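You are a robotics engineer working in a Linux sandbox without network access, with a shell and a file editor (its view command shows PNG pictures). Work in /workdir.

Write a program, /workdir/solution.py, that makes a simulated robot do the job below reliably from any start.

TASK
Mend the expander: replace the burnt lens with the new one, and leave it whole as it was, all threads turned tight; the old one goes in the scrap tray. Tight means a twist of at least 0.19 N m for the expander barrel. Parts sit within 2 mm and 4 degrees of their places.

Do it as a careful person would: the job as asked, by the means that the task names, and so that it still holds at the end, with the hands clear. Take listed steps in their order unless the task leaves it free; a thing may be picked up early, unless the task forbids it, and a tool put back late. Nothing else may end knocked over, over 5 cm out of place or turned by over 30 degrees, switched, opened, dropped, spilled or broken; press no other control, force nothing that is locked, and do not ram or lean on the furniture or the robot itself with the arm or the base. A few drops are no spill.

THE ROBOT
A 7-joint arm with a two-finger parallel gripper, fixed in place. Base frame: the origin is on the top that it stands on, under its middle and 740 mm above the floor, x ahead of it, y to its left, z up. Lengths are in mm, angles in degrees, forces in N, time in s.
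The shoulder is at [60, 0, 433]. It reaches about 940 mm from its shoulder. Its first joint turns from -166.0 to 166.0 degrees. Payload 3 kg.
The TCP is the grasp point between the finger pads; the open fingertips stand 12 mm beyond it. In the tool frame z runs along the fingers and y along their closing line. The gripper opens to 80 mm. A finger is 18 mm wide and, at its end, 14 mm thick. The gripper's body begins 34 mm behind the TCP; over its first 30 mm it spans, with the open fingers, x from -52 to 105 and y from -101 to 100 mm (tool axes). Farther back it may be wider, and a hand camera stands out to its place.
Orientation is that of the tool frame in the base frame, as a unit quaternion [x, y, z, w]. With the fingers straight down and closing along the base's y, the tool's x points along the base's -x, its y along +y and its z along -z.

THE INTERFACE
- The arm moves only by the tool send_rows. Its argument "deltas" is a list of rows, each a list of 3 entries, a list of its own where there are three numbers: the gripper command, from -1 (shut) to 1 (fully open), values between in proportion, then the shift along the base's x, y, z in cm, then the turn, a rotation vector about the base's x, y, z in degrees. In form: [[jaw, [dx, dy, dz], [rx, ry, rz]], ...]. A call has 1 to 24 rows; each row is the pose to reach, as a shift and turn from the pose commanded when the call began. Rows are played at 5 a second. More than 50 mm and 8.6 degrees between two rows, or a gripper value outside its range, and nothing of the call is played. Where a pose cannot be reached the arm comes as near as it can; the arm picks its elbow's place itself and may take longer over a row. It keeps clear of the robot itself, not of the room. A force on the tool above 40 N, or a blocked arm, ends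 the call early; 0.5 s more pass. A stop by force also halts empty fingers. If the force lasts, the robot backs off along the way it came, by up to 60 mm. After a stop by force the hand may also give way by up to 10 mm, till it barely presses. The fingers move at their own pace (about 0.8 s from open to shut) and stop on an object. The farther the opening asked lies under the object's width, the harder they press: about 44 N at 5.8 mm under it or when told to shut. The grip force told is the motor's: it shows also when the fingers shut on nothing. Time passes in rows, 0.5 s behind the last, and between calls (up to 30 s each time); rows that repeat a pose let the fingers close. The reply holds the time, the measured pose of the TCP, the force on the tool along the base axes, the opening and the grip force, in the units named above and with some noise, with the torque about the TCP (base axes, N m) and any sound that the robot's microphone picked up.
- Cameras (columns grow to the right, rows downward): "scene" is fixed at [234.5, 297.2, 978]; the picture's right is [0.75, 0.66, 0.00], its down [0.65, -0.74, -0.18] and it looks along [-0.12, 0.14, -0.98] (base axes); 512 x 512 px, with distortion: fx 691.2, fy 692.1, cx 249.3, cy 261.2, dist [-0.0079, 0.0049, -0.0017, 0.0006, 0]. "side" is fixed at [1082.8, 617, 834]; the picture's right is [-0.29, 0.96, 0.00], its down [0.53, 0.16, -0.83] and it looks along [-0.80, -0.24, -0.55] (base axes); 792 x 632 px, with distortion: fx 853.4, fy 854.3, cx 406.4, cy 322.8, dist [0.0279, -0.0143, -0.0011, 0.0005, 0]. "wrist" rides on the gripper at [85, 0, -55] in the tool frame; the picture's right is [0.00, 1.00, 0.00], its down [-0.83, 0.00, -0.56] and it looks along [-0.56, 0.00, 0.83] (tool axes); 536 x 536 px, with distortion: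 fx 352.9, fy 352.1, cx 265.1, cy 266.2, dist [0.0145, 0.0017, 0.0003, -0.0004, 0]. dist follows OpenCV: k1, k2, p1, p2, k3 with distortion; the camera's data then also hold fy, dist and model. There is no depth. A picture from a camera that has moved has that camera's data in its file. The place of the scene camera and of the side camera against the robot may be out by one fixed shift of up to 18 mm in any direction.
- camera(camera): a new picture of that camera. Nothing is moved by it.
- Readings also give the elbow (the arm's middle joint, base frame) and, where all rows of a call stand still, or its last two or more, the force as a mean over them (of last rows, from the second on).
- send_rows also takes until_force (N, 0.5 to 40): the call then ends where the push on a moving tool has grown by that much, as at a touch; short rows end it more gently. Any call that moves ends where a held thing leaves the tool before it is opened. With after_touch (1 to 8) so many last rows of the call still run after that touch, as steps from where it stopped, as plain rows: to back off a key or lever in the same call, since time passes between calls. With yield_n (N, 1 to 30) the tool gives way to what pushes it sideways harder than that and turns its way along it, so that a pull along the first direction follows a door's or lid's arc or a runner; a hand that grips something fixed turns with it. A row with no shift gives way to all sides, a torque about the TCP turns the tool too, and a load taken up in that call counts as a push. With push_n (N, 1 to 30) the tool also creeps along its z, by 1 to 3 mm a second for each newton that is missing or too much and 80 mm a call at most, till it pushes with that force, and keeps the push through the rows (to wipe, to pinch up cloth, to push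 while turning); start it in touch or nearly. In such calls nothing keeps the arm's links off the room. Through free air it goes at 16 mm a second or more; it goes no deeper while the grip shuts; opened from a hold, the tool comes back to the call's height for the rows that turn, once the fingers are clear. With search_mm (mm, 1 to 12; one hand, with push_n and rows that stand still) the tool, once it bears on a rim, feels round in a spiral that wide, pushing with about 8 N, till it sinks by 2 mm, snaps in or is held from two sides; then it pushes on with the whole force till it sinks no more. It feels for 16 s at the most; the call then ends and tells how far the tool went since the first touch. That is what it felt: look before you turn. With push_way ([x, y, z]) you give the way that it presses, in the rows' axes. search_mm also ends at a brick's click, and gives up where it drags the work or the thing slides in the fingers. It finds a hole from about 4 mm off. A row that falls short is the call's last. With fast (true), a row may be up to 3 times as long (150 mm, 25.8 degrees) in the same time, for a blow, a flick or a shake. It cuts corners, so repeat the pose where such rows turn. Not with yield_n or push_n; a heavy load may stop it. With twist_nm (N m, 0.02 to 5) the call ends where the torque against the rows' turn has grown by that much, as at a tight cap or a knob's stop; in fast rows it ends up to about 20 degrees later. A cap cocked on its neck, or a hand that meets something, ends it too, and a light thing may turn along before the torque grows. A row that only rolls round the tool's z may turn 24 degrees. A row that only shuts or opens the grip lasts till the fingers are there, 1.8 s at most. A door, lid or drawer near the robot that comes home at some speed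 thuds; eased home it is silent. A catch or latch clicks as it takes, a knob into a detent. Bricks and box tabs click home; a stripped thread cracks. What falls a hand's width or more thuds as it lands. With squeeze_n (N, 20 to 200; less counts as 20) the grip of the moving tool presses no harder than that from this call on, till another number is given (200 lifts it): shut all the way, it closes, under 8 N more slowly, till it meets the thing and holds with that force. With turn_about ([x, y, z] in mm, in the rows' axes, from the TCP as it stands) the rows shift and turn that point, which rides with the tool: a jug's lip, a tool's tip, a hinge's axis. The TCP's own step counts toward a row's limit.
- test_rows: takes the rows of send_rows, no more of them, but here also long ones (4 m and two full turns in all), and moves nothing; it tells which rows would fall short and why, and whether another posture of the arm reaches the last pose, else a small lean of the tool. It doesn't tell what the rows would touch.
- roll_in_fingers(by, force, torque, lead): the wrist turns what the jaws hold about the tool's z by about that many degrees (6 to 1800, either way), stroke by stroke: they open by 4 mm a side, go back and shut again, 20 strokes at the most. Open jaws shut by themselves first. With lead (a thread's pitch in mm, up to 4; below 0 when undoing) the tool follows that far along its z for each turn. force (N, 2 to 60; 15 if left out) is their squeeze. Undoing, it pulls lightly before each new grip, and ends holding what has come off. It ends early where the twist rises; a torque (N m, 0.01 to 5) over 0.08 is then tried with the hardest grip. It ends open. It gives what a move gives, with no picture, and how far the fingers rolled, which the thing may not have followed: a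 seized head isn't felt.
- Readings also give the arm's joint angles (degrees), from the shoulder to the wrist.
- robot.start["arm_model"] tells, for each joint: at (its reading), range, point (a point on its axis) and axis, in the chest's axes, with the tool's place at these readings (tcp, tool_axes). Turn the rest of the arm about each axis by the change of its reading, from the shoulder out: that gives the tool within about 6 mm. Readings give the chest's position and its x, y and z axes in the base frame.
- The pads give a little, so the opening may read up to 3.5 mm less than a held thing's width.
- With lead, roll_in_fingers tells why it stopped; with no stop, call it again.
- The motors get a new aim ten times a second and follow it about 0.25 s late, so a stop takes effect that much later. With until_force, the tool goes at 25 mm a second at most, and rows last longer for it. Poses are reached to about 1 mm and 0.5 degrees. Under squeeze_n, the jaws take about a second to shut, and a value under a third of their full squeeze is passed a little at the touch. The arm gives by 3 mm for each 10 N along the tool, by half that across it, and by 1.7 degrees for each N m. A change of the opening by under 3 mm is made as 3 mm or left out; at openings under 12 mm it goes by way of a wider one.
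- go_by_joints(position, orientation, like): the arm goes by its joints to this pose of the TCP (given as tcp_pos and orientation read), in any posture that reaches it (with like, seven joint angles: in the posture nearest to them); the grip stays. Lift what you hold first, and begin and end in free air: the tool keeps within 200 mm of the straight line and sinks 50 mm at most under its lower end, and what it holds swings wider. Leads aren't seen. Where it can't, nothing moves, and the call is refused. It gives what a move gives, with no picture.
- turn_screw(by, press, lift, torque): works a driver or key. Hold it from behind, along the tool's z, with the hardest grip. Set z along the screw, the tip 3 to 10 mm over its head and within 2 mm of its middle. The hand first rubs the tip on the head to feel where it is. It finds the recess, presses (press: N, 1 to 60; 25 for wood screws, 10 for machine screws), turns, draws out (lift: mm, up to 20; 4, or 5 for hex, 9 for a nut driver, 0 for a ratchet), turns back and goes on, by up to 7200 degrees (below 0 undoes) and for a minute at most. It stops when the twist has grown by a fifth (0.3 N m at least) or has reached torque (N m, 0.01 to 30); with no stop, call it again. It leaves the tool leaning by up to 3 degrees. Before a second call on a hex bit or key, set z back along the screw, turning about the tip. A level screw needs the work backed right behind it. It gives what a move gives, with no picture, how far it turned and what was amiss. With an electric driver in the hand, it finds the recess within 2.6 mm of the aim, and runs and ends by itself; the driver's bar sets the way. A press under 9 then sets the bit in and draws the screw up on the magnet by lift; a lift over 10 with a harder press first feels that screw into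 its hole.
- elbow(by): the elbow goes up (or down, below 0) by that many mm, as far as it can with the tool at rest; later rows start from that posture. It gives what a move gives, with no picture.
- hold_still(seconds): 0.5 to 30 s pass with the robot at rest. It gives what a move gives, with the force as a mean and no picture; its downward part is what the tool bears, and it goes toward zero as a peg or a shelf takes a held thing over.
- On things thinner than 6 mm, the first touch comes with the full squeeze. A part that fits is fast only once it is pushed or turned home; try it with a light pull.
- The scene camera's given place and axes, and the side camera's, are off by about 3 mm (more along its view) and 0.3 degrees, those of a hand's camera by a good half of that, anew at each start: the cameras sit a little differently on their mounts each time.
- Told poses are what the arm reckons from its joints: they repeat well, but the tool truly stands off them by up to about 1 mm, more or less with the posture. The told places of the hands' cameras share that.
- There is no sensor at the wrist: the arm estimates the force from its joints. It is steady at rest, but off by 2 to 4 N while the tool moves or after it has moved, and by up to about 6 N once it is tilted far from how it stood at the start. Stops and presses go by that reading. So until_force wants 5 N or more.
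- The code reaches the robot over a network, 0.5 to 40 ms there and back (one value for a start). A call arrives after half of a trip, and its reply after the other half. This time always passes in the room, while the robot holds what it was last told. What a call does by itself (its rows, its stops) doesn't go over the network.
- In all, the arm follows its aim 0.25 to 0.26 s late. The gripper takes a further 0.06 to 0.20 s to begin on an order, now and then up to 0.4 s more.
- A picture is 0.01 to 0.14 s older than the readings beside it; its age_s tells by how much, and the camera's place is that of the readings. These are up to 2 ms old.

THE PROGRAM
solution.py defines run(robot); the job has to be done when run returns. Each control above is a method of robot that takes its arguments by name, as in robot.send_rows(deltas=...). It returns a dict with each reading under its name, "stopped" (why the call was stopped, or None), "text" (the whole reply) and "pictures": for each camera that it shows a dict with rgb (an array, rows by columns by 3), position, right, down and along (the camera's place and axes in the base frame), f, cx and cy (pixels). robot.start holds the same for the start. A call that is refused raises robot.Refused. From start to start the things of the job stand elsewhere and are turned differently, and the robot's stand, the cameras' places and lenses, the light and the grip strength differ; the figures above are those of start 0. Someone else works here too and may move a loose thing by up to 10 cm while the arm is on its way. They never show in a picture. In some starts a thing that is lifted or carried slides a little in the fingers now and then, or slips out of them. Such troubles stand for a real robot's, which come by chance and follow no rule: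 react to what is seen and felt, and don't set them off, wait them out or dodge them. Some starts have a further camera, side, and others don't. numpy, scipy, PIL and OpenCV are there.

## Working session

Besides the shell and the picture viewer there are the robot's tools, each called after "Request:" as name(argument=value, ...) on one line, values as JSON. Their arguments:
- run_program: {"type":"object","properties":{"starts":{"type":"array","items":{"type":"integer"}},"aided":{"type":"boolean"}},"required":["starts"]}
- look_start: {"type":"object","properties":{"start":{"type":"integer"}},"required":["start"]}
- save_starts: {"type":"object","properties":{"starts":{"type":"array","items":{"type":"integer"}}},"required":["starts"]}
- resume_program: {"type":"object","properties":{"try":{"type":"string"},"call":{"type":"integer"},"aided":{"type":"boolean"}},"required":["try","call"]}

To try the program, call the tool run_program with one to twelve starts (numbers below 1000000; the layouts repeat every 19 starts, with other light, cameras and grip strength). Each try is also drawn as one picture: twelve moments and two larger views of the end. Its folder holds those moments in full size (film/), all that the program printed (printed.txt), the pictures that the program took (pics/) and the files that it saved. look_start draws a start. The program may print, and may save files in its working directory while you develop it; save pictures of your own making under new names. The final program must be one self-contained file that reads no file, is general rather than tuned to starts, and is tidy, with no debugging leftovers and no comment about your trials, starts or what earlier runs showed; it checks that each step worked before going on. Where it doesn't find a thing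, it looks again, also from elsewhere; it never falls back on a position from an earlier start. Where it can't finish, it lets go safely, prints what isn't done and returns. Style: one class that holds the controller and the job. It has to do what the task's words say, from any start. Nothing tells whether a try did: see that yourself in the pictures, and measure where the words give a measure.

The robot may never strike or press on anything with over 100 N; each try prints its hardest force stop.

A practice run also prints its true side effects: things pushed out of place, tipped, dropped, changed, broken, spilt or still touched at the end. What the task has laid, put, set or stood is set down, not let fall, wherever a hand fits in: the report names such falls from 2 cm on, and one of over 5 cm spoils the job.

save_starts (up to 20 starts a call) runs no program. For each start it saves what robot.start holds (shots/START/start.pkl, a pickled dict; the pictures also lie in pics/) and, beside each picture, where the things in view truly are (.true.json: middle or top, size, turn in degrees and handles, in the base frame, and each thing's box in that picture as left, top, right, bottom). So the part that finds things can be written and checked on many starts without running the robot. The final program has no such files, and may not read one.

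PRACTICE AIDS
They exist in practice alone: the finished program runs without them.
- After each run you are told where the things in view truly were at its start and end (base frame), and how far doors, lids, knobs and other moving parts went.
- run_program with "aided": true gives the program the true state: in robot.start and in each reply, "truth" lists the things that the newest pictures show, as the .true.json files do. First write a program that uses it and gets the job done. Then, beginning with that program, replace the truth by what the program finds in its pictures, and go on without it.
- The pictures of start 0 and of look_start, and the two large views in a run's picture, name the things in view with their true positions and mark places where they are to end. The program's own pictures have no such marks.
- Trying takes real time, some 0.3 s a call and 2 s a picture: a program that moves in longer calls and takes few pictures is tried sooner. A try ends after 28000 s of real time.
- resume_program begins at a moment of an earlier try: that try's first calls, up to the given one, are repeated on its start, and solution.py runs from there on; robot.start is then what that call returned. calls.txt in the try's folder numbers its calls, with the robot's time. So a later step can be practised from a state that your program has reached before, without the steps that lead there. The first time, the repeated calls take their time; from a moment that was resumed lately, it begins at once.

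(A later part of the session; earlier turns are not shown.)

View /workdir/w/a.png

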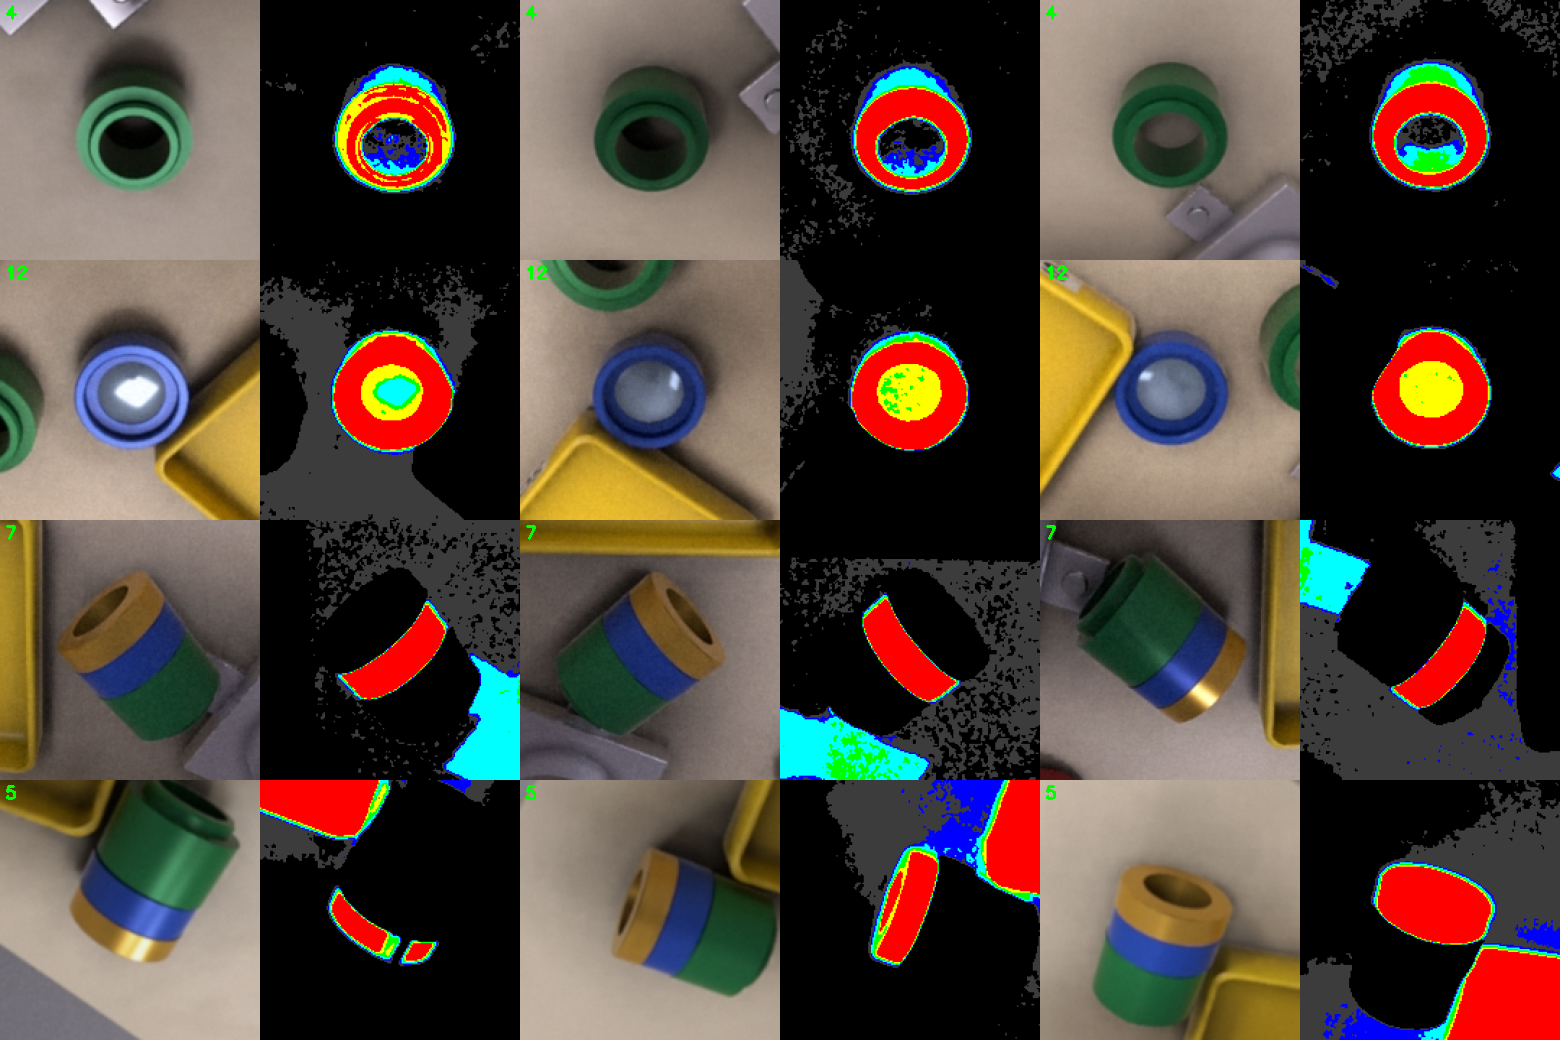

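```bash
cd /workdir; ls w/p w/p_v1; cat w/build.sh; wc w/main.py; diff -r w/p w/p_v1
```

```text
w/p:
0head.py
1geo.py
2see.py
3arm.py
4room.py
5move.py
6find.py
7job.py

w/p_v1:
0head.py
1geo.py
2see.py
3arm.py
4room.py
5move.py
6find.py
7job.py
cd /workdir; cat w/p/*.py > w/main.py; cat w/main.py w/dev.py > solution.py; python3 -m py_compile solution.py
  964  5771 49998 w/main.py
diff -r w/p/4room.py w/p_v1/4room.py
67,69c67,69
<     def stroke(self, place):
<         """The widest span of yaws, short of half a turn, through which the hand can turn a barrel at that place."""
<         tcp = place + UP * PARTS["barrel"]["grip"]
---
>     def stroke(self):
>         """The widest span of yaws, short of half a turn, through which the hand can turn the barrel."""
>         tcp = self.seat(BARREL) + UP * PARTS["barrel"]["grip"]
71c71
<         known, unknown = self.room(BARREL, place, yaws)
---
>         known, unknown = self.room(BARREL, self.seat(BARREL), yaws)
74c74
<             raise RuntimeError("the hand has no room to turn")
---
>             raise RuntimeError("the hand has no room to turn the barrel")
diff -r w/p/6find.py w/p_v1/6find.py
56,58c56,58
<     def look_round(self, place):
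<         """Views of a place, with room for a barrel on it, from as far round as the hand can turn."""
<         (low, high), top = self.stroke(place), place + UP * self.height(BARREL)
---
>     def look_round(self):
>         """Views of the expander from as far round as the hand can turn."""
>         (low, high), top = self.stroke(), self.seat(BARREL) + UP * self.height(BARREL)
60c60
<         self.hover(BARREL, place, middle)
---
>         self.hover(BARREL, self.seat(BARREL), middle)
74,75c74
<                 seat = self.seat(BARREL)
<                 place, share, mount = self.fit(self.look_round(seat), BARREL, seat, mount_play=3)
---
>                 place, share, mount = self.fit(self.look_round(), BARREL, self.seat(BARREL), mount_play=3)
131c130
<         views, loose = self.look_round(self.seat(BARREL)), sum(self.places, ())
---
>         views, loose = self.look_round(), sum(self.places, ())
diff -r w/p/7job.py w/p_v1/7job.py
142c142
<         low, high = self.stroke(self.seat(BARREL))
---
>         low, high = self.stroke()
```

```bash
cd /workdir; cat w/p/0*.py w/p/1*.py w/p/2*.py
```

```text
"""Replace the burnt lens of the beam expander and screw its barrel tight again.

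Lengths are in mm and angles in degrees. A load is a tuple of parts that stand on one another,
lowest first; its place is the middle of its foot. The hand's yaw is the heading of its camera side.
An InterruptedError is a mishap, after which the robot takes stock and goes on; other errors end the job.
"""
from contextlib import suppress
from itertools import takewhile

import cv2
import numpy as np
from scipy.spatial.transform import Rotation

# seat: height of the foot in the expander; grip: height of the TCP over the foot;
# band: a colour that runs round the part, and the height of its lower edge over the foot
PARTS = {
    "burnt lens": dict(colour="red", radius=21, height=18, seat=37, grip=18.7, band=("red", 5)),
    "new lens": dict(colour="red", radius=21, height=18, seat=37, grip=18.7, band=("red", 5)),
    "spacer": dict(colour="green", radius=21, height=29, seat=50, grip=26, band=("green", 5)),
    "output lens": dict(colour="blue", radius=21, height=18, seat=74, grip=18.7, band=("blue", 5)),
    "pressure ring": dict(colour="gold", radius=21, height=15, seat=87, grip=18.7, band=("gold", 5)),
    "barrel": dict(colour="black", radius=27.5, height=77, seat=30, grip=57.5, band=("yellow", 14.5)),
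}
BURNT, NEW, BARREL = ("burnt lens",), ("new lens",), ("barrel",)
PILE = ("spacer", "output lens", "pressure ring")
WHOLE = NEW + PILE + BARREL
LOADS = [BURNT, NEW, BARREL] + [PILE[low:high] for low in range(3) for high in range(low + 1, 4)]
SPIGOT = 5
THREAD_TURN, PITCH, FIRM_TWIST = 1440, 1, 0.5
TRAY_SIDES, TRAY_RIM, TRAY_FLOOR = (100, 110), 25, 4
# hue, and the saturations at which the likeness begins and is full, with the table as white
COLOURS = {"red": (-10, 0.1, 0.5), "green": (148, 0.1, 0.35), "blue": (-130, 0.4, 0.75),
           "gold": (41, 0.15, 0.5), "yellow": (52, 0.15, 0.4)}
# blocks (x, y, turn, half length, half width, rounding, top): the robot's mounting plate and its column
ROBOT_BLOCKS = [(-20, 40, 0, 170, 170, 0, 100), (60, 0, 0, 0, 0, 95, 500)]
# rough joint angles for a hand straight ahead with yaw 0, within CLOSE_REACH of the shoulder and beyond
CLOSE_POSTURE, FAR_POSTURE = (10, 25, -20, 155, -148, 0, -40), (0, 10, 0, 150, 0, 20, -180)
CLOSE_REACH = 330
# heights of the TCP over the work, over the tall things and for the survey
TRAVEL_HEIGHT, CLEAR_HEIGHT, SURVEY_HEIGHT = 140, 330, 400
# heights of a carried load's foot, and of the TCP over a thing that it looks at
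CARRY_HEIGHT, LOOK_HEIGHT = 122, 30
FINGERTIP, SQUEEZE = 12, 40
CELL, MAP_REACH = 2.0, 700
UP = np.array([0.0, 0.0, 1.0])


class ExpanderRepair:
    def __init__(self, robot):
        self.robot, self.now = robot, robot.start
        self.jaw = min(robot.start["width"] / 40 - 1, 1.0)
        model, chest = robot.start["arm_model"], np.array(robot.start["chest axes"], float)
        self.zero, self.limits = np.array(model["at"]), np.array(model["range"])
        self.pivots = model["point"] @ chest + robot.start["chest position"]
        self.axes = model["axis"] @ chest
        self.axes /= np.linalg.norm(self.axes, axis=1, keepdims=True)
        self.tcp_zero, self.tool_zero = model["tcp"] @ chest + robot.start["chest position"], self.tool
        self.shoulder = self.pivots[0, :2]
        self.cells = self.shoulder + np.dstack(np.meshgrid(*[np.arange(-MAP_REACH, MAP_REACH, CELL)] * 2))
        self.table_colour = None
        self.mount = np.zeros(3)    # how far the wrist camera sits off its told place
        self.table_map = None       # for each cell, how far it lies inside the bare table
        self.air_map = None         # and how far it lies from the things that are not tracked
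        self.axis = None            # the expander's
        self.tray = None            # x, y, turn
        self.places = {}            # of the loads that stand about loose
        self.seen = set()           # those of them that the newest picture shows
        self.moved = False          # whether it shows something away from where it was
        self.stacked = BURNT + PILE + BARREL    # the parts in the expander
        self.wound = THREAD_TURN    # how far the barrel is screwed on
        self.stroke_start = None    # TCP and yaw at which the last stroke on it began
        self.tight = False          # whether it has been tightened again
        self.held = None
        self.hang = np.zeros(3)     # the held load's foot from the TCP: along the yaw, to its left, up
        self.yaws = {}              # the yaw at which each load was last taken or put
        self.cramped = []           # places and yaws at which the arm would meet itself

    # ---- geometry ----

    @staticmethod
    def heading(angle):
        angle = np.radians(angle)
        return np.stack([np.cos(angle), np.sin(angle)], -1)

    @staticmethod
    def upright(yaw, lean=0.0):
        return Rotation.from_euler("ZXY", [yaw, 180, lean], degrees=True).as_matrix()

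    @staticmethod
    def wrap(angle):
        return (angle + 180) % 360 - 180

    @staticmethod
    def apart(place, other):
        return np.linalg.norm(np.asarray(place)[..., :2] - np.asarray(other)[..., :2], axis=-1)

    @staticmethod
    def turned(points, angle):
        """Points turned about the vertical."""
        return points @ Rotation.from_euler("z", angle, degrees=True).as_matrix().T

    @staticmethod
    def depth(region):
        """For each cell of the map, how far it lies inside the region; below 0 outside."""
        inside, outside = (cv2.distanceTransform(part.astype(np.uint8), cv2.DIST_L2, 5) for part in (region, ~region))
        return np.clip(inside - outside, -MAP_REACH, MAP_REACH) * CELL

    @staticmethod
    def sections(load):
        """Colour, radius, lower and upper height of each part's body over the load's foot."""
        foot = PARTS[load[0]]["seat"]
        return [(part["colour"], part["radius"], part["seat"] - foot + SPIGOT * (part["colour"] != "black"),
                 part["seat"] - foot + part["height"]) for part in map(PARTS.get, load)]

    def height(self, load):
        return self.sections(load)[-1][3]

    def polar(self, place):
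        x, y = np.moveaxis(np.asarray(place)[..., :2] - self.shoulder, -1, 0)
        return np.hypot(x, y), np.degrees(np.arctan2(y, x))

    # ---- seeing ----

    def tinted(self, picture):
        """The picture with its brightness and colours reckoned against the table's."""
        colour = cv2.GaussianBlur(picture["rgb"].astype(np.float32), (0, 0), 0.8) / self.table_colour
        colour /= np.percentile(colour.mean(2), 70)
        light = colour.mean(2)
        chroma = colour @ np.exp(2j * np.pi * np.arange(3) / 3) / (light + 0.08)
        maps = {"black": np.log(1.2 / (light + 0.02)) / 1.5}
        for name, (hue, low, full) in COLOURS.items():
            turned = chroma * np.exp(-1j * np.radians(hue))
            maps[name] = (turned.real - abs(turned.imag) - low) / (full - low)
        maps = {name: np.clip(value, 0, 1).astype(np.float32) for name, value in maps.items()}
        band = np.minimum(cv2.dilate(maps["yellow"], np.ones((3, 3), np.uint8)),
                          cv2.morphologyEx(maps["black"], cv2.MORPH_CLOSE, np.ones((11, 11), np.uint8)))
        maps["black"] = np.maximum(maps["black"], band)    # the barrel's yellow band is no edge of it
        return dict(picture, light=light, chroma=chroma, **maps)

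    def project(self, view, points, mount=0.0):
        """Pixels of points; mount is a further shift of the camera along its own axes."""
        axes = np.array([view["right"], view["down"], view["along"]])
        x, y, z = np.moveaxis((points - view["position"]) @ axes.T - self.mount - mount, -1, 0)
        z = np.maximum(z, 1)
        x, y = np.clip(x / z, -2, 2), np.clip(y / z, -2, 2)
        k1, k2, p1, p2, k3 = view.get("dist", [0] * 5)
        r2 = x * x + y * y
        gain = 1 + r2 * (k1 + r2 * (k2 + r2 * k3))
        return np.stack([
            view["cx"] + view["f"] * (x * gain + 2 * p1 * x * y + p2 * (r2 + 2 * x * x)),
            view["cy"] + view.get("fy", view["f"]) * (y * gain + 2 * p2 * x * y + p1 * (r2 + 2 * y * y))], -1)

    @staticmethod
    def sample(image, pixels, outside=0.0):
        return cv2.remap(image.astype(np.float32), pixels.astype(np.float32), None, cv2.INTER_LINEAR,
                         borderValue=outside)

    def plan(self, view, image, z):
        """The image as it falls on the level z, in the cells of the map."""
        return self.sample(image, self.project(view, np.dstack([self.cells, np.full(self.cells.shape[:2], z)])))

    def fit(self, views, load, place, mount_play=0.0):
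        """Fit the outline of the load, standing near that place, to its colour edges.

        Returns its place, the share of its top part's outline that was seen, and the shift of the
        camera's mount, which is fitted along if it is given some play.
        """
        ways, rim = self.heading(np.arange(0, 360, 5)), np.c_[self.heading(np.arange(0, 360, 3)), np.zeros(120)]
        sections, first = self.sections(load), np.r_[place, 0, 0, 0]

        def outline(guess):
            return np.array([[self.project(
                view, guess[:3] + np.vstack([radius * rim + low * UP, radius * rim + high * UP]), guess[3:])
                for _, radius, low, high in sections] for view in views])

        def extents(guess):
            return (outline(guess) @ ways.T).max(2).ravel()

        play = np.array([20, 20, 0] + [mount_play] * 3)
        guess, free = first.copy(), np.flatnonzero(play)
        stiffness = np.diag(1.0 / np.square(play[free]))
        for reach in (14, 7, 4, 4):
            points = outline(guess)
            outermost = (points @ ways.T).argmax(2)
            shown = outermost < len(rim)
            shown[:, -1] = True
            steps = np.arange(-reach - 1.5, reach + 1.6, 0.5)
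            lines = np.take_along_axis(points, outermost[..., None], 2)[..., None, :] + ways[:, None] * steps[:, None]
            profiles = np.array([[self.sample(view[section[0]], line, np.nan)
                                  for section, line in zip(sections, across)] for view, across in zip(views, lines)])
            falls = np.nan_to_num(profiles[..., :-6] - profiles[..., 6:]).reshape(-1, len(steps) - 6)
            peak = np.maximum(falls - 0.7 * falls.max(1, keepdims=True), 0)
            peak *= abs(steps[3:-3] - steps[3:-3][falls.argmax(1), None]) < 2.5
            edges = extents(guess) + peak @ steps[3:-3] / (peak.sum(1) + 1e-9)
            sharp = np.clip(falls.max(1) / 0.1 - 1, 0, 1) * shown.ravel()
            for _ in range(3):
                misses = edges - extents(guess)
                slopes = np.array([(extents(guess + 0.1 * np.eye(6)[k]) - edges + misses) / 0.1 for k in free])
                weighted = slopes * sharp / (1 + (3 * misses / reach) ** 2)
                guess[free] += np.linalg.solve(weighted @ slopes.T + stiffness,
                                               weighted @ misses - stiffness @ (guess - first)[free])
        tolerance = 1 + 0.013 * np.ptp(points[:, -1, :, 0], axis=1).mean()
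        hits = (sharp * (abs(edges - extents(guess)) < tolerance)).reshape(shown.shape)
        return guess[:3], hits[:, -1].mean(), guess[3:]

    def spot(self, views, load, foot, least=0.55):
        """Where the views show at least that share of the load, upright on the level foot.

        Returns (votes, place) for each find, the surest first.
        """
        colour, radius, _, top = self.sections(load)[-1]
        out = np.hypot(*np.mgrid[-20:21, -20:21]) * CELL
        face, around = abs(out - radius + 4) < 3, abs(out - radius - 6) < 3
        finds = []
        for view in views:
            scores = cv2.filter2D(self.plan(view, view[colour], foot + top), -1,
                                  face / face.sum() - around / around.sum())
            peaks = (scores > 0.2) & (scores == cv2.dilate(scores, np.ones((15, 15), np.uint8)))
            for cell in self.cells[peaks][np.argsort(-scores[peaks])[:6]]:
                place, share, _ = self.fit([view], load, [*cell, foot])
                if share > least and self.glass_fits(view, load, place):
                    finds.append((share, place))
        finds = [(sum(share * max(1 - (self.apart(place, other) / 20) ** 2, 0) for share, other in finds), place)
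                 for _, place in finds]
        return sorted((find for find in finds if len(views) == 1 or find[0] > 1), key=lambda find: -find[0])

    def glass_fits(self, view, load, place):
        """False for the wrong one of the red lenses: the burnt glass is brown in its middle, the new one blue."""
        glass = place + np.dstack([*np.mgrid[-5:6, -5:6], np.full((11, 11), 12)])
        brown = np.median(self.sample(view["chroma"].real, self.project(view, glass)))
        return not (load == NEW and brown > -0.06 or load == BURNT and brown < -0.2)

    def slide(self, view, part, place, most):
        """How far under that place the view shows the part's foot, if it shows the part within most of it."""
        colour, edge = PARTS[part]["band"]
        facing = np.degrees(np.arctan2(*(view["position"] - place)[1::-1]))
        arc = np.c_[PARTS[part]["radius"] * self.heading(facing + np.arange(-35, 36, 5)), np.full(15, edge)]
        slides = np.arange(-8, max(most, 0) + 3, 0.25)
        profile = self.sample(view[colour], self.project(view, place + arc - UP * slides[:, None, None])).mean(1)
        steps = np.correlate(profile, np.r_[np.ones(12), 0, -np.ones(12)] / 12) - 0.005 * abs(slides[12:-12])
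        return slides[12:-12][steps.argmax()] if steps.max() > 0.2 else None

    def spot_tray(self, view):
        """The tray's middle and the heading of its sides, if the view shows it whole."""
        yellow = (self.plan(view, view["yellow"], TRAY_RIM) > 0.5).astype(np.uint8)
        yellow = cv2.morphologyEx(yellow, cv2.MORPH_OPEN, np.ones((3, 3), np.uint8))
        for contour in cv2.findContours(yellow, cv2.RETR_EXTERNAL, cv2.CHAIN_APPROX_SIMPLE)[0]:
            middle, sides, turn = cv2.minAreaRect(self.cells[contour[:, 0, 1], contour[:, 0, 0]].astype(np.float32))
            filled = cv2.contourArea(contour) * CELL ** 2 > 0.7 * np.prod(sides)
            if filled and np.all(abs(np.sort(sides) - TRAY_SIDES - 4) < 14):
                return np.r_[middle, turn]
        return None

    def plain_ground(self, view):
        """The cells where the view shows bare table, and those where it shows the floor beyond its edge."""
        chroma = cv2.GaussianBlur(np.dstack([view["chroma"].real, view["chroma"].imag]), (0, 0), 2)
        light = cv2.GaussianBlur(np.log(view["light"] + 0.05), (0, 0), 1)
        plain = cv2.morphologyEx(light, cv2.MORPH_GRADIENT, np.ones((3, 3), np.uint8)) < 0.07
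        beige = (np.linalg.norm(chroma, axis=2) < 0.09) & (view["light"] > 0.4)
        table, floor, rest = (self.plan(view, mask, 0) for mask in (plain & beige, plain & ~beige, ~plain | beige))
        table = self.depth(self.depth(table > 0.9) > 15) > -15
        floor = (floor > 0.9) & (self.depth(rest < 0.1) > 45)
        return table, self.depth(floor) > -60
```

```bash
cd /workdir; cat w/p/3*.py w/p/4*.py w/p/5*.py
```

```text
    # ---- the arm's postures ----

    def forward(self, angles):
        """TCP, tool axes, and a point on each joint's axis and its direction, for rows of joint angles."""
        turn, shift = np.tile(np.eye(3), (len(angles), 1, 1)), np.zeros((len(angles), 3))
        pivots, axes = [], []
        for pivot, axis, change in zip(self.pivots, self.axes, (angles - self.zero).T):
            pivots.append(turn @ pivot + shift)
            axes.append(turn @ axis)
            turn = turn @ Rotation.from_rotvec(np.outer(change, axis), degrees=True).as_matrix()
            shift = pivots[-1] - turn @ pivot
        return turn @ self.tcp_zero + shift, turn @ self.tool_zero, np.stack(pivots, 1), np.stack(axes, 1)

    def posture(self, place, yaw, lean=0.0):
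        """Joint angles for a pose. Close to the robot the wrist has to stand beyond the hand."""
        reach, bearing = self.polar(place)
        angles = np.array(CLOSE_POSTURE if reach < CLOSE_REACH and not lean else FAR_POSTURE, float)
        angles[[0, 6]] += bearing, bearing - yaw
        for _ in range(40):
            tcp, tool, pivots, axes = (value[0] for value in self.forward(angles[None]))
            miss = np.r_[place - tcp, 200 * Rotation.from_matrix(self.upright(yaw, lean) @ tool.T).as_rotvec()]
            slopes = np.hstack([np.cross(axes, tcp - pivots), 200 * axes])
            slopes[4] = 0
            step = np.degrees(slopes @ np.linalg.solve(slopes.T @ slopes + 25 * np.eye(6), miss))
            angles += step / max(1, abs(step).max() / 15)
            if abs(step).max() < 0.02:
                break
        middle = self.limits[6].mean()
        angles[6] = middle + self.wrap(angles[6] - middle)
        return angles

    # ---- room for the hand ----

    def blocks(self, load, place):
        """What may be in the way when the hand has the load at that place."""
        blocks = ROBOT_BLOCKS + [(*stand[:2], 0, 0, 0, PARTS[other[0]]["radius"], stand[2] + self.height(other))
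                                 for other, stand in self.places.items() if other != load]
        if self.apart(place, self.axis) > 20:
            top = max([42] + [self.seat((part,))[2] + PARTS[part]["height"] for part in self.stacked])
            blocks += [(*self.axis, 0, 0, 0, 62, 14), (*self.axis, 0, 0, 0, 27, top)]
        if self.in_tray(place):
            return blocks + [(*(self.tray[:2] + 69 * self.heading(turn)), turn, 20, 90, 0, TRAY_RIM)
                             for turn in self.tray[2] + np.arange(0, 360, 90)]
        return blocks + [(*self.tray, 54, 54, 0, TRAY_RIM)]

    @staticmethod
    def clearance(points, blocks):
        """How far each point is beside or above the nearest block."""
        least = np.full(points.shape[:-1], np.inf)
        for x, y, turn, length, width, rounding, top in blocks:
            local = (points[..., 0] - x + 1j * (points[..., 1] - y)) * np.exp(-1j * np.radians(turn))
            out = np.array([abs(local.real) - length, abs(local.imag) - width])
            beside = np.hypot(*np.maximum(out, 0)) + np.minimum(out.max(0), 0) - rounding
            least = np.minimum(least, np.maximum(beside, points[..., 2] - top))
        return least

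    def read(self, chart, points):
        """What a map holds under these points."""
        cells = np.clip((points[..., :2] - self.cells[0, 0]) / CELL, 0, len(self.cells) - 1).astype(int)
        return chart[cells[..., 1], cells[..., 0]]

    def opening(self, load):
        return 2 * PARTS[load[0]]["radius"] + 12

    def room(self, load, place, yaws, aside=0.0):
        """For each yaw, the hand's clearance from the known things and from the table's unknown ones.

        aside moves the TCP off the load's axis towards the camera. A yaw that joint 7 lacks has no room.
        """
        half = self.opening(load) / 2
        fingers = [(x, side * (half + out), up) for x in (-9, 9) for side in (-1, 1)
                   for out, up in ((0, -FINGERTIP), (16, -FINGERTIP), (23, 0), (28, 9))]
        body = [(x, y, 34) for x in (-28, 0, 28) for y in np.linspace(-101, 101, 17)]
        fittings = [(x, y, 34) for x in (-52, 60, 82, 105) for y in (-20, 0, 20)]
        tcp = place + UP * PARTS[load[0]]["grip"]
        points = np.array([tcp + self.turned(np.array(fingers + body + fittings) + [aside, 0, 0], yaw) for yaw in yaws])
        known = self.clearance(points, self.blocks(load, place)).min(1)
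        roll = self.posture(tcp, 0)[6] - yaws - self.limits[6].mean()
        known[abs(self.wrap(roll)) > np.ptp(self.limits[6]) / 2 - 20] = -100
        for other, yaw in self.cramped:
            known[(abs(self.wrap(yaws - yaw)) < 15) & (self.apart(place, other) < 20)] = -100
        return known, self.read(self.air_map, points).min(1)

    def stance(self, load, place, aside=0.0):
        """The best yaw for the hand with the load at that place, and its two clearances there."""
        usual = self.polar(place)[1] - (0 if self.polar(place)[0] < CLOSE_REACH else 60)
        turns = np.arange(-180, 180, 3.0)
        yaws = self.yaws.get(load, usual) + turns
        known, unknown = self.room(load, place, yaws, aside)
        scores = np.minimum(known, 15) - 30 * (known < 2) + 0.3 * np.clip(unknown, -40, 15) - 0.02 * abs(turns)
        best = scores.argmax()
        return yaws[best], known[best], unknown[best]

    def aside(self, load):
        """How far off the load's axis to grip: the robot's plate may leave little room at the expander."""
        return 0 if self.stance(load, self.seat(load))[1] > 8 else 5

    def stroke(self, place):
        """The widest span of yaws, short of half a turn, through which the hand can turn a barrel at that place."""
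        tcp = place + UP * PARTS["barrel"]["grip"]
        yaws = self.posture(tcp, 0)[6] - self.limits[6].mean() + np.arange(-180, 180, 3.0)
        known, unknown = self.room(BARREL, place, yaws)
        span = max(np.split(yaws, np.flatnonzero((known < 4) | (unknown < -20))), key=len)[1:]
        if len(span) < 10:
            raise RuntimeError("the hand has no room to turn")
        half = min(np.ptp(span) / 2, 85)
        return span.mean() - half, span.mean() + half

    def parking(self, load):
        """A bare spot near the expander that leaves the hand room there and at everything else."""
        spots = self.cells[::6, ::6].reshape(-1, 2)
        spots = np.c_[spots, np.zeros(len(spots))]
        spots = spots[(self.read(self.table_map, spots) > 45)
                      & (self.clearance(spots, self.blocks(load, self.shoulder)) > 40)]
        reach, bearing = self.polar(spots)
        wrists = spots[:, :2] + np.where(reach < CLOSE_REACH, 90, -90)[:, None] * self.heading(bearing)
        shortfalls = [140 - self.apart(spots, self.axis), 125 - self.apart(spots, self.tray), 235 - reach,
                      75 - self.read(self.table_map, spots), 110 - self.read(self.air_map, spots),
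                      100 - self.read(self.air_map, wrists),
                      *[145 - self.apart(spots, stand) for stand in self.places.values()]]
        costs = np.square(np.maximum(shortfalls, 0)).sum(0) + 2 * self.apart(spots, self.axis)
        costs += 200 * ((reach < CLOSE_REACH) != (self.polar(self.axis)[0] < CLOSE_REACH))
        for spot in spots[np.argsort(costs)[:300]]:
            if min(self.stance(load, spot)[1:]) > 10:
                return spot
        raise RuntimeError("there is no free spot on the table")

    # ---- moving ----

    @property
    def tcp(self):
        return np.array(self.now["tcp_pos"], float)

    @property
    def tool(self):
        return Rotation.from_quat(self.now["orientation"]).as_matrix()

    @property
    def yaw(self):
        return np.degrees(np.arctan2(self.tool[0, 1], -self.tool[1, 1]))

    def rows(self, shift, turn, count):
        count = int(np.clip(np.ceil(count), 1, 24))
        return [[self.jaw, (np.multiply(shift, share) / 10).tolist(), np.multiply(turn, share).tolist()]
                for share in np.arange(1, count + 1) / count]

    def note(self, reply):
        """Keep a move's readings, and break off the work at hand if the load has left the fingers."""
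        self.now = reply
        if self.held and (reply["width"] < 34 or "left the tool" in (reply["stopped"] or "")):
            load, self.held = self.held, None
            raise InterruptedError(f"the {load[0]} has slipped out of the fingers")

    def send(self, shift=(0, 0, 0), turn=(0, 0, 0), count=1, **options):
        """Shift and turn the hand in so many even rows. Returns whether the move ended early."""
        self.note(self.robot.send_rows(deltas=self.rows(shift, turn, count), **options))
        return bool(self.now["stopped"]) or "out of reach" in self.now["text"]

    def reaches(self, place):
        """Whether the hand can go straight there without the arm meeting itself."""
        rows = self.rows(place - self.tcp, (0, 0, 0), np.linalg.norm(place - self.tcp) / 15)
        return "every row is in reach" in self.robot.test_rows(deltas=rows)["text"]

    def move(self, place, yaw, step=25.0, **options):
        """Go straight to a near pose with the fingers down."""
        shift = place - self.tcp
        turn = Rotation.from_matrix(self.upright(yaw) @ self.tool.T).as_rotvec(degrees=True)
        return self.send(shift, turn, max(np.linalg.norm(shift) / step, np.linalg.norm(turn) / 8), **options)

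    def roll(self, yaw, step=20.0, **options):
        """Roll the hand about its own axis to that yaw."""
        angle = self.wrap(yaw - self.yaw)
        return self.send(turn=-angle * self.tool[:, 2], count=abs(angle) / step, **options)

    def set_jaws(self, width, **options):
        self.jaw = width / 40 - 1
        self.send(count=2, **options)

    def rise(self, height):
        """Lift the hand straight up, rolling it where joint 7 runs out. A load that is held back is set down again."""
        start = self.tcp
        for _ in range(3):
            way = height - self.tcp[2]
            if way < 3 or not self.send(way * UP, count=way / 20):
                return
            if self.now["stopped"]:
                break
            self.roll(self.yaw + 25 * np.sign(self.now["joint angles"][6] - self.limits[6].mean()))
        if self.held and self.touch(start - 6 * UP, self.yaw):
            self.release()
        raise InterruptedError("the hand was held back on its way up")

    def swing(self, angles, splits=2):
        """Go by the joints to these angles; a way that is refused is tried again in halves."""
        tcp, tool, _, _ = self.forward(angles[None])
        try:
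            self.note(self.robot.go_by_joints(position=tcp[0].tolist(), like=angles.tolist(),
                                              orientation=Rotation.from_matrix(tool[0]).as_quat().tolist()))
        except self.robot.Refused:
            if not splits:
                raise
            self.swing((angles + self.now["joint angles"]) / 2, splits - 1)
            self.swing(angles, splits - 1)
        if self.now["stopped"]:
            raise InterruptedError("the arm met something on its way")

    def travel(self, place, yaw, lean=0.0):
        """Go through free air. The wrist changes sides in stages, turned so that the hand does not swing out left."""
        start, origin, goal = np.array(self.now["joint angles"]), self.tcp, self.posture(place, yaw, lean)
        stages = abs(goal[4] - start[4]) // (31 if self.held else 55) + 1
        for share in np.arange(1, stages) / stages:
            angles = start + share * (goal - start)
            swerve = self.polar(self.forward(angles[None])[0][0])[1] - self.polar(origin + share * (place - origin))[1]
            angles[0] -= max(swerve, 0)
            self.swing(angles)
        self.swing(goal)

    def hover(self, load, place, yaw):
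        """Lift the hand over everything on the table and take it above the place."""
        height = max(TRAVEL_HEIGHT, place[2] + self.height(load) + LOOK_HEIGHT)
        if self.held:
            height = max(TRAVEL_HEIGHT, CARRY_HEIGHT - self.hang[2])
        self.rise(height)
        if self.tcp[2] > CLEAR_HEIGHT - 20:
            self.overlook(self.polar(place)[1])
        self.travel(np.r_[place[:2], height], yaw)

    def station(self, load, place, aside):
        """Take the hand above the place, at a yaw at which it can come down there. Returns the yaw."""
        for _ in range(8):
            yaw, known, _ = self.stance(load, place, aside)
            if known < 0:
                break
            grip = place + self.turned(np.array([aside, 0, PARTS[load[0]]["grip"]]), yaw)
            with suppress(self.robot.Refused):
                self.hover(load, np.r_[grip[:2], place[2]], yaw)
                if self.reaches(grip - 3 * UP):
                    return yaw
            self.cramped.append((place, yaw))
        raise RuntimeError(f"the hand has no room for the {load[0]}")

    def overlook(self, bearing):
        """Take the hand high up, with its camera looking down on the table at that bearing."""
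        self.travel(np.r_[self.shoulder + 380 * self.heading(bearing), SURVEY_HEIGHT], bearing + 180, lean=20)

    def touch(self, place, yaw):
        """Come down gently to a little under the place. Returns whether something was met."""
        if self.tcp[2] > place[2] + 12 and self.move(place + 11 * UP, yaw, step=5, until_force=8):
            return True
        return self.move(place - 3.5 * UP, yaw, step=1.2, until_force=6)
```

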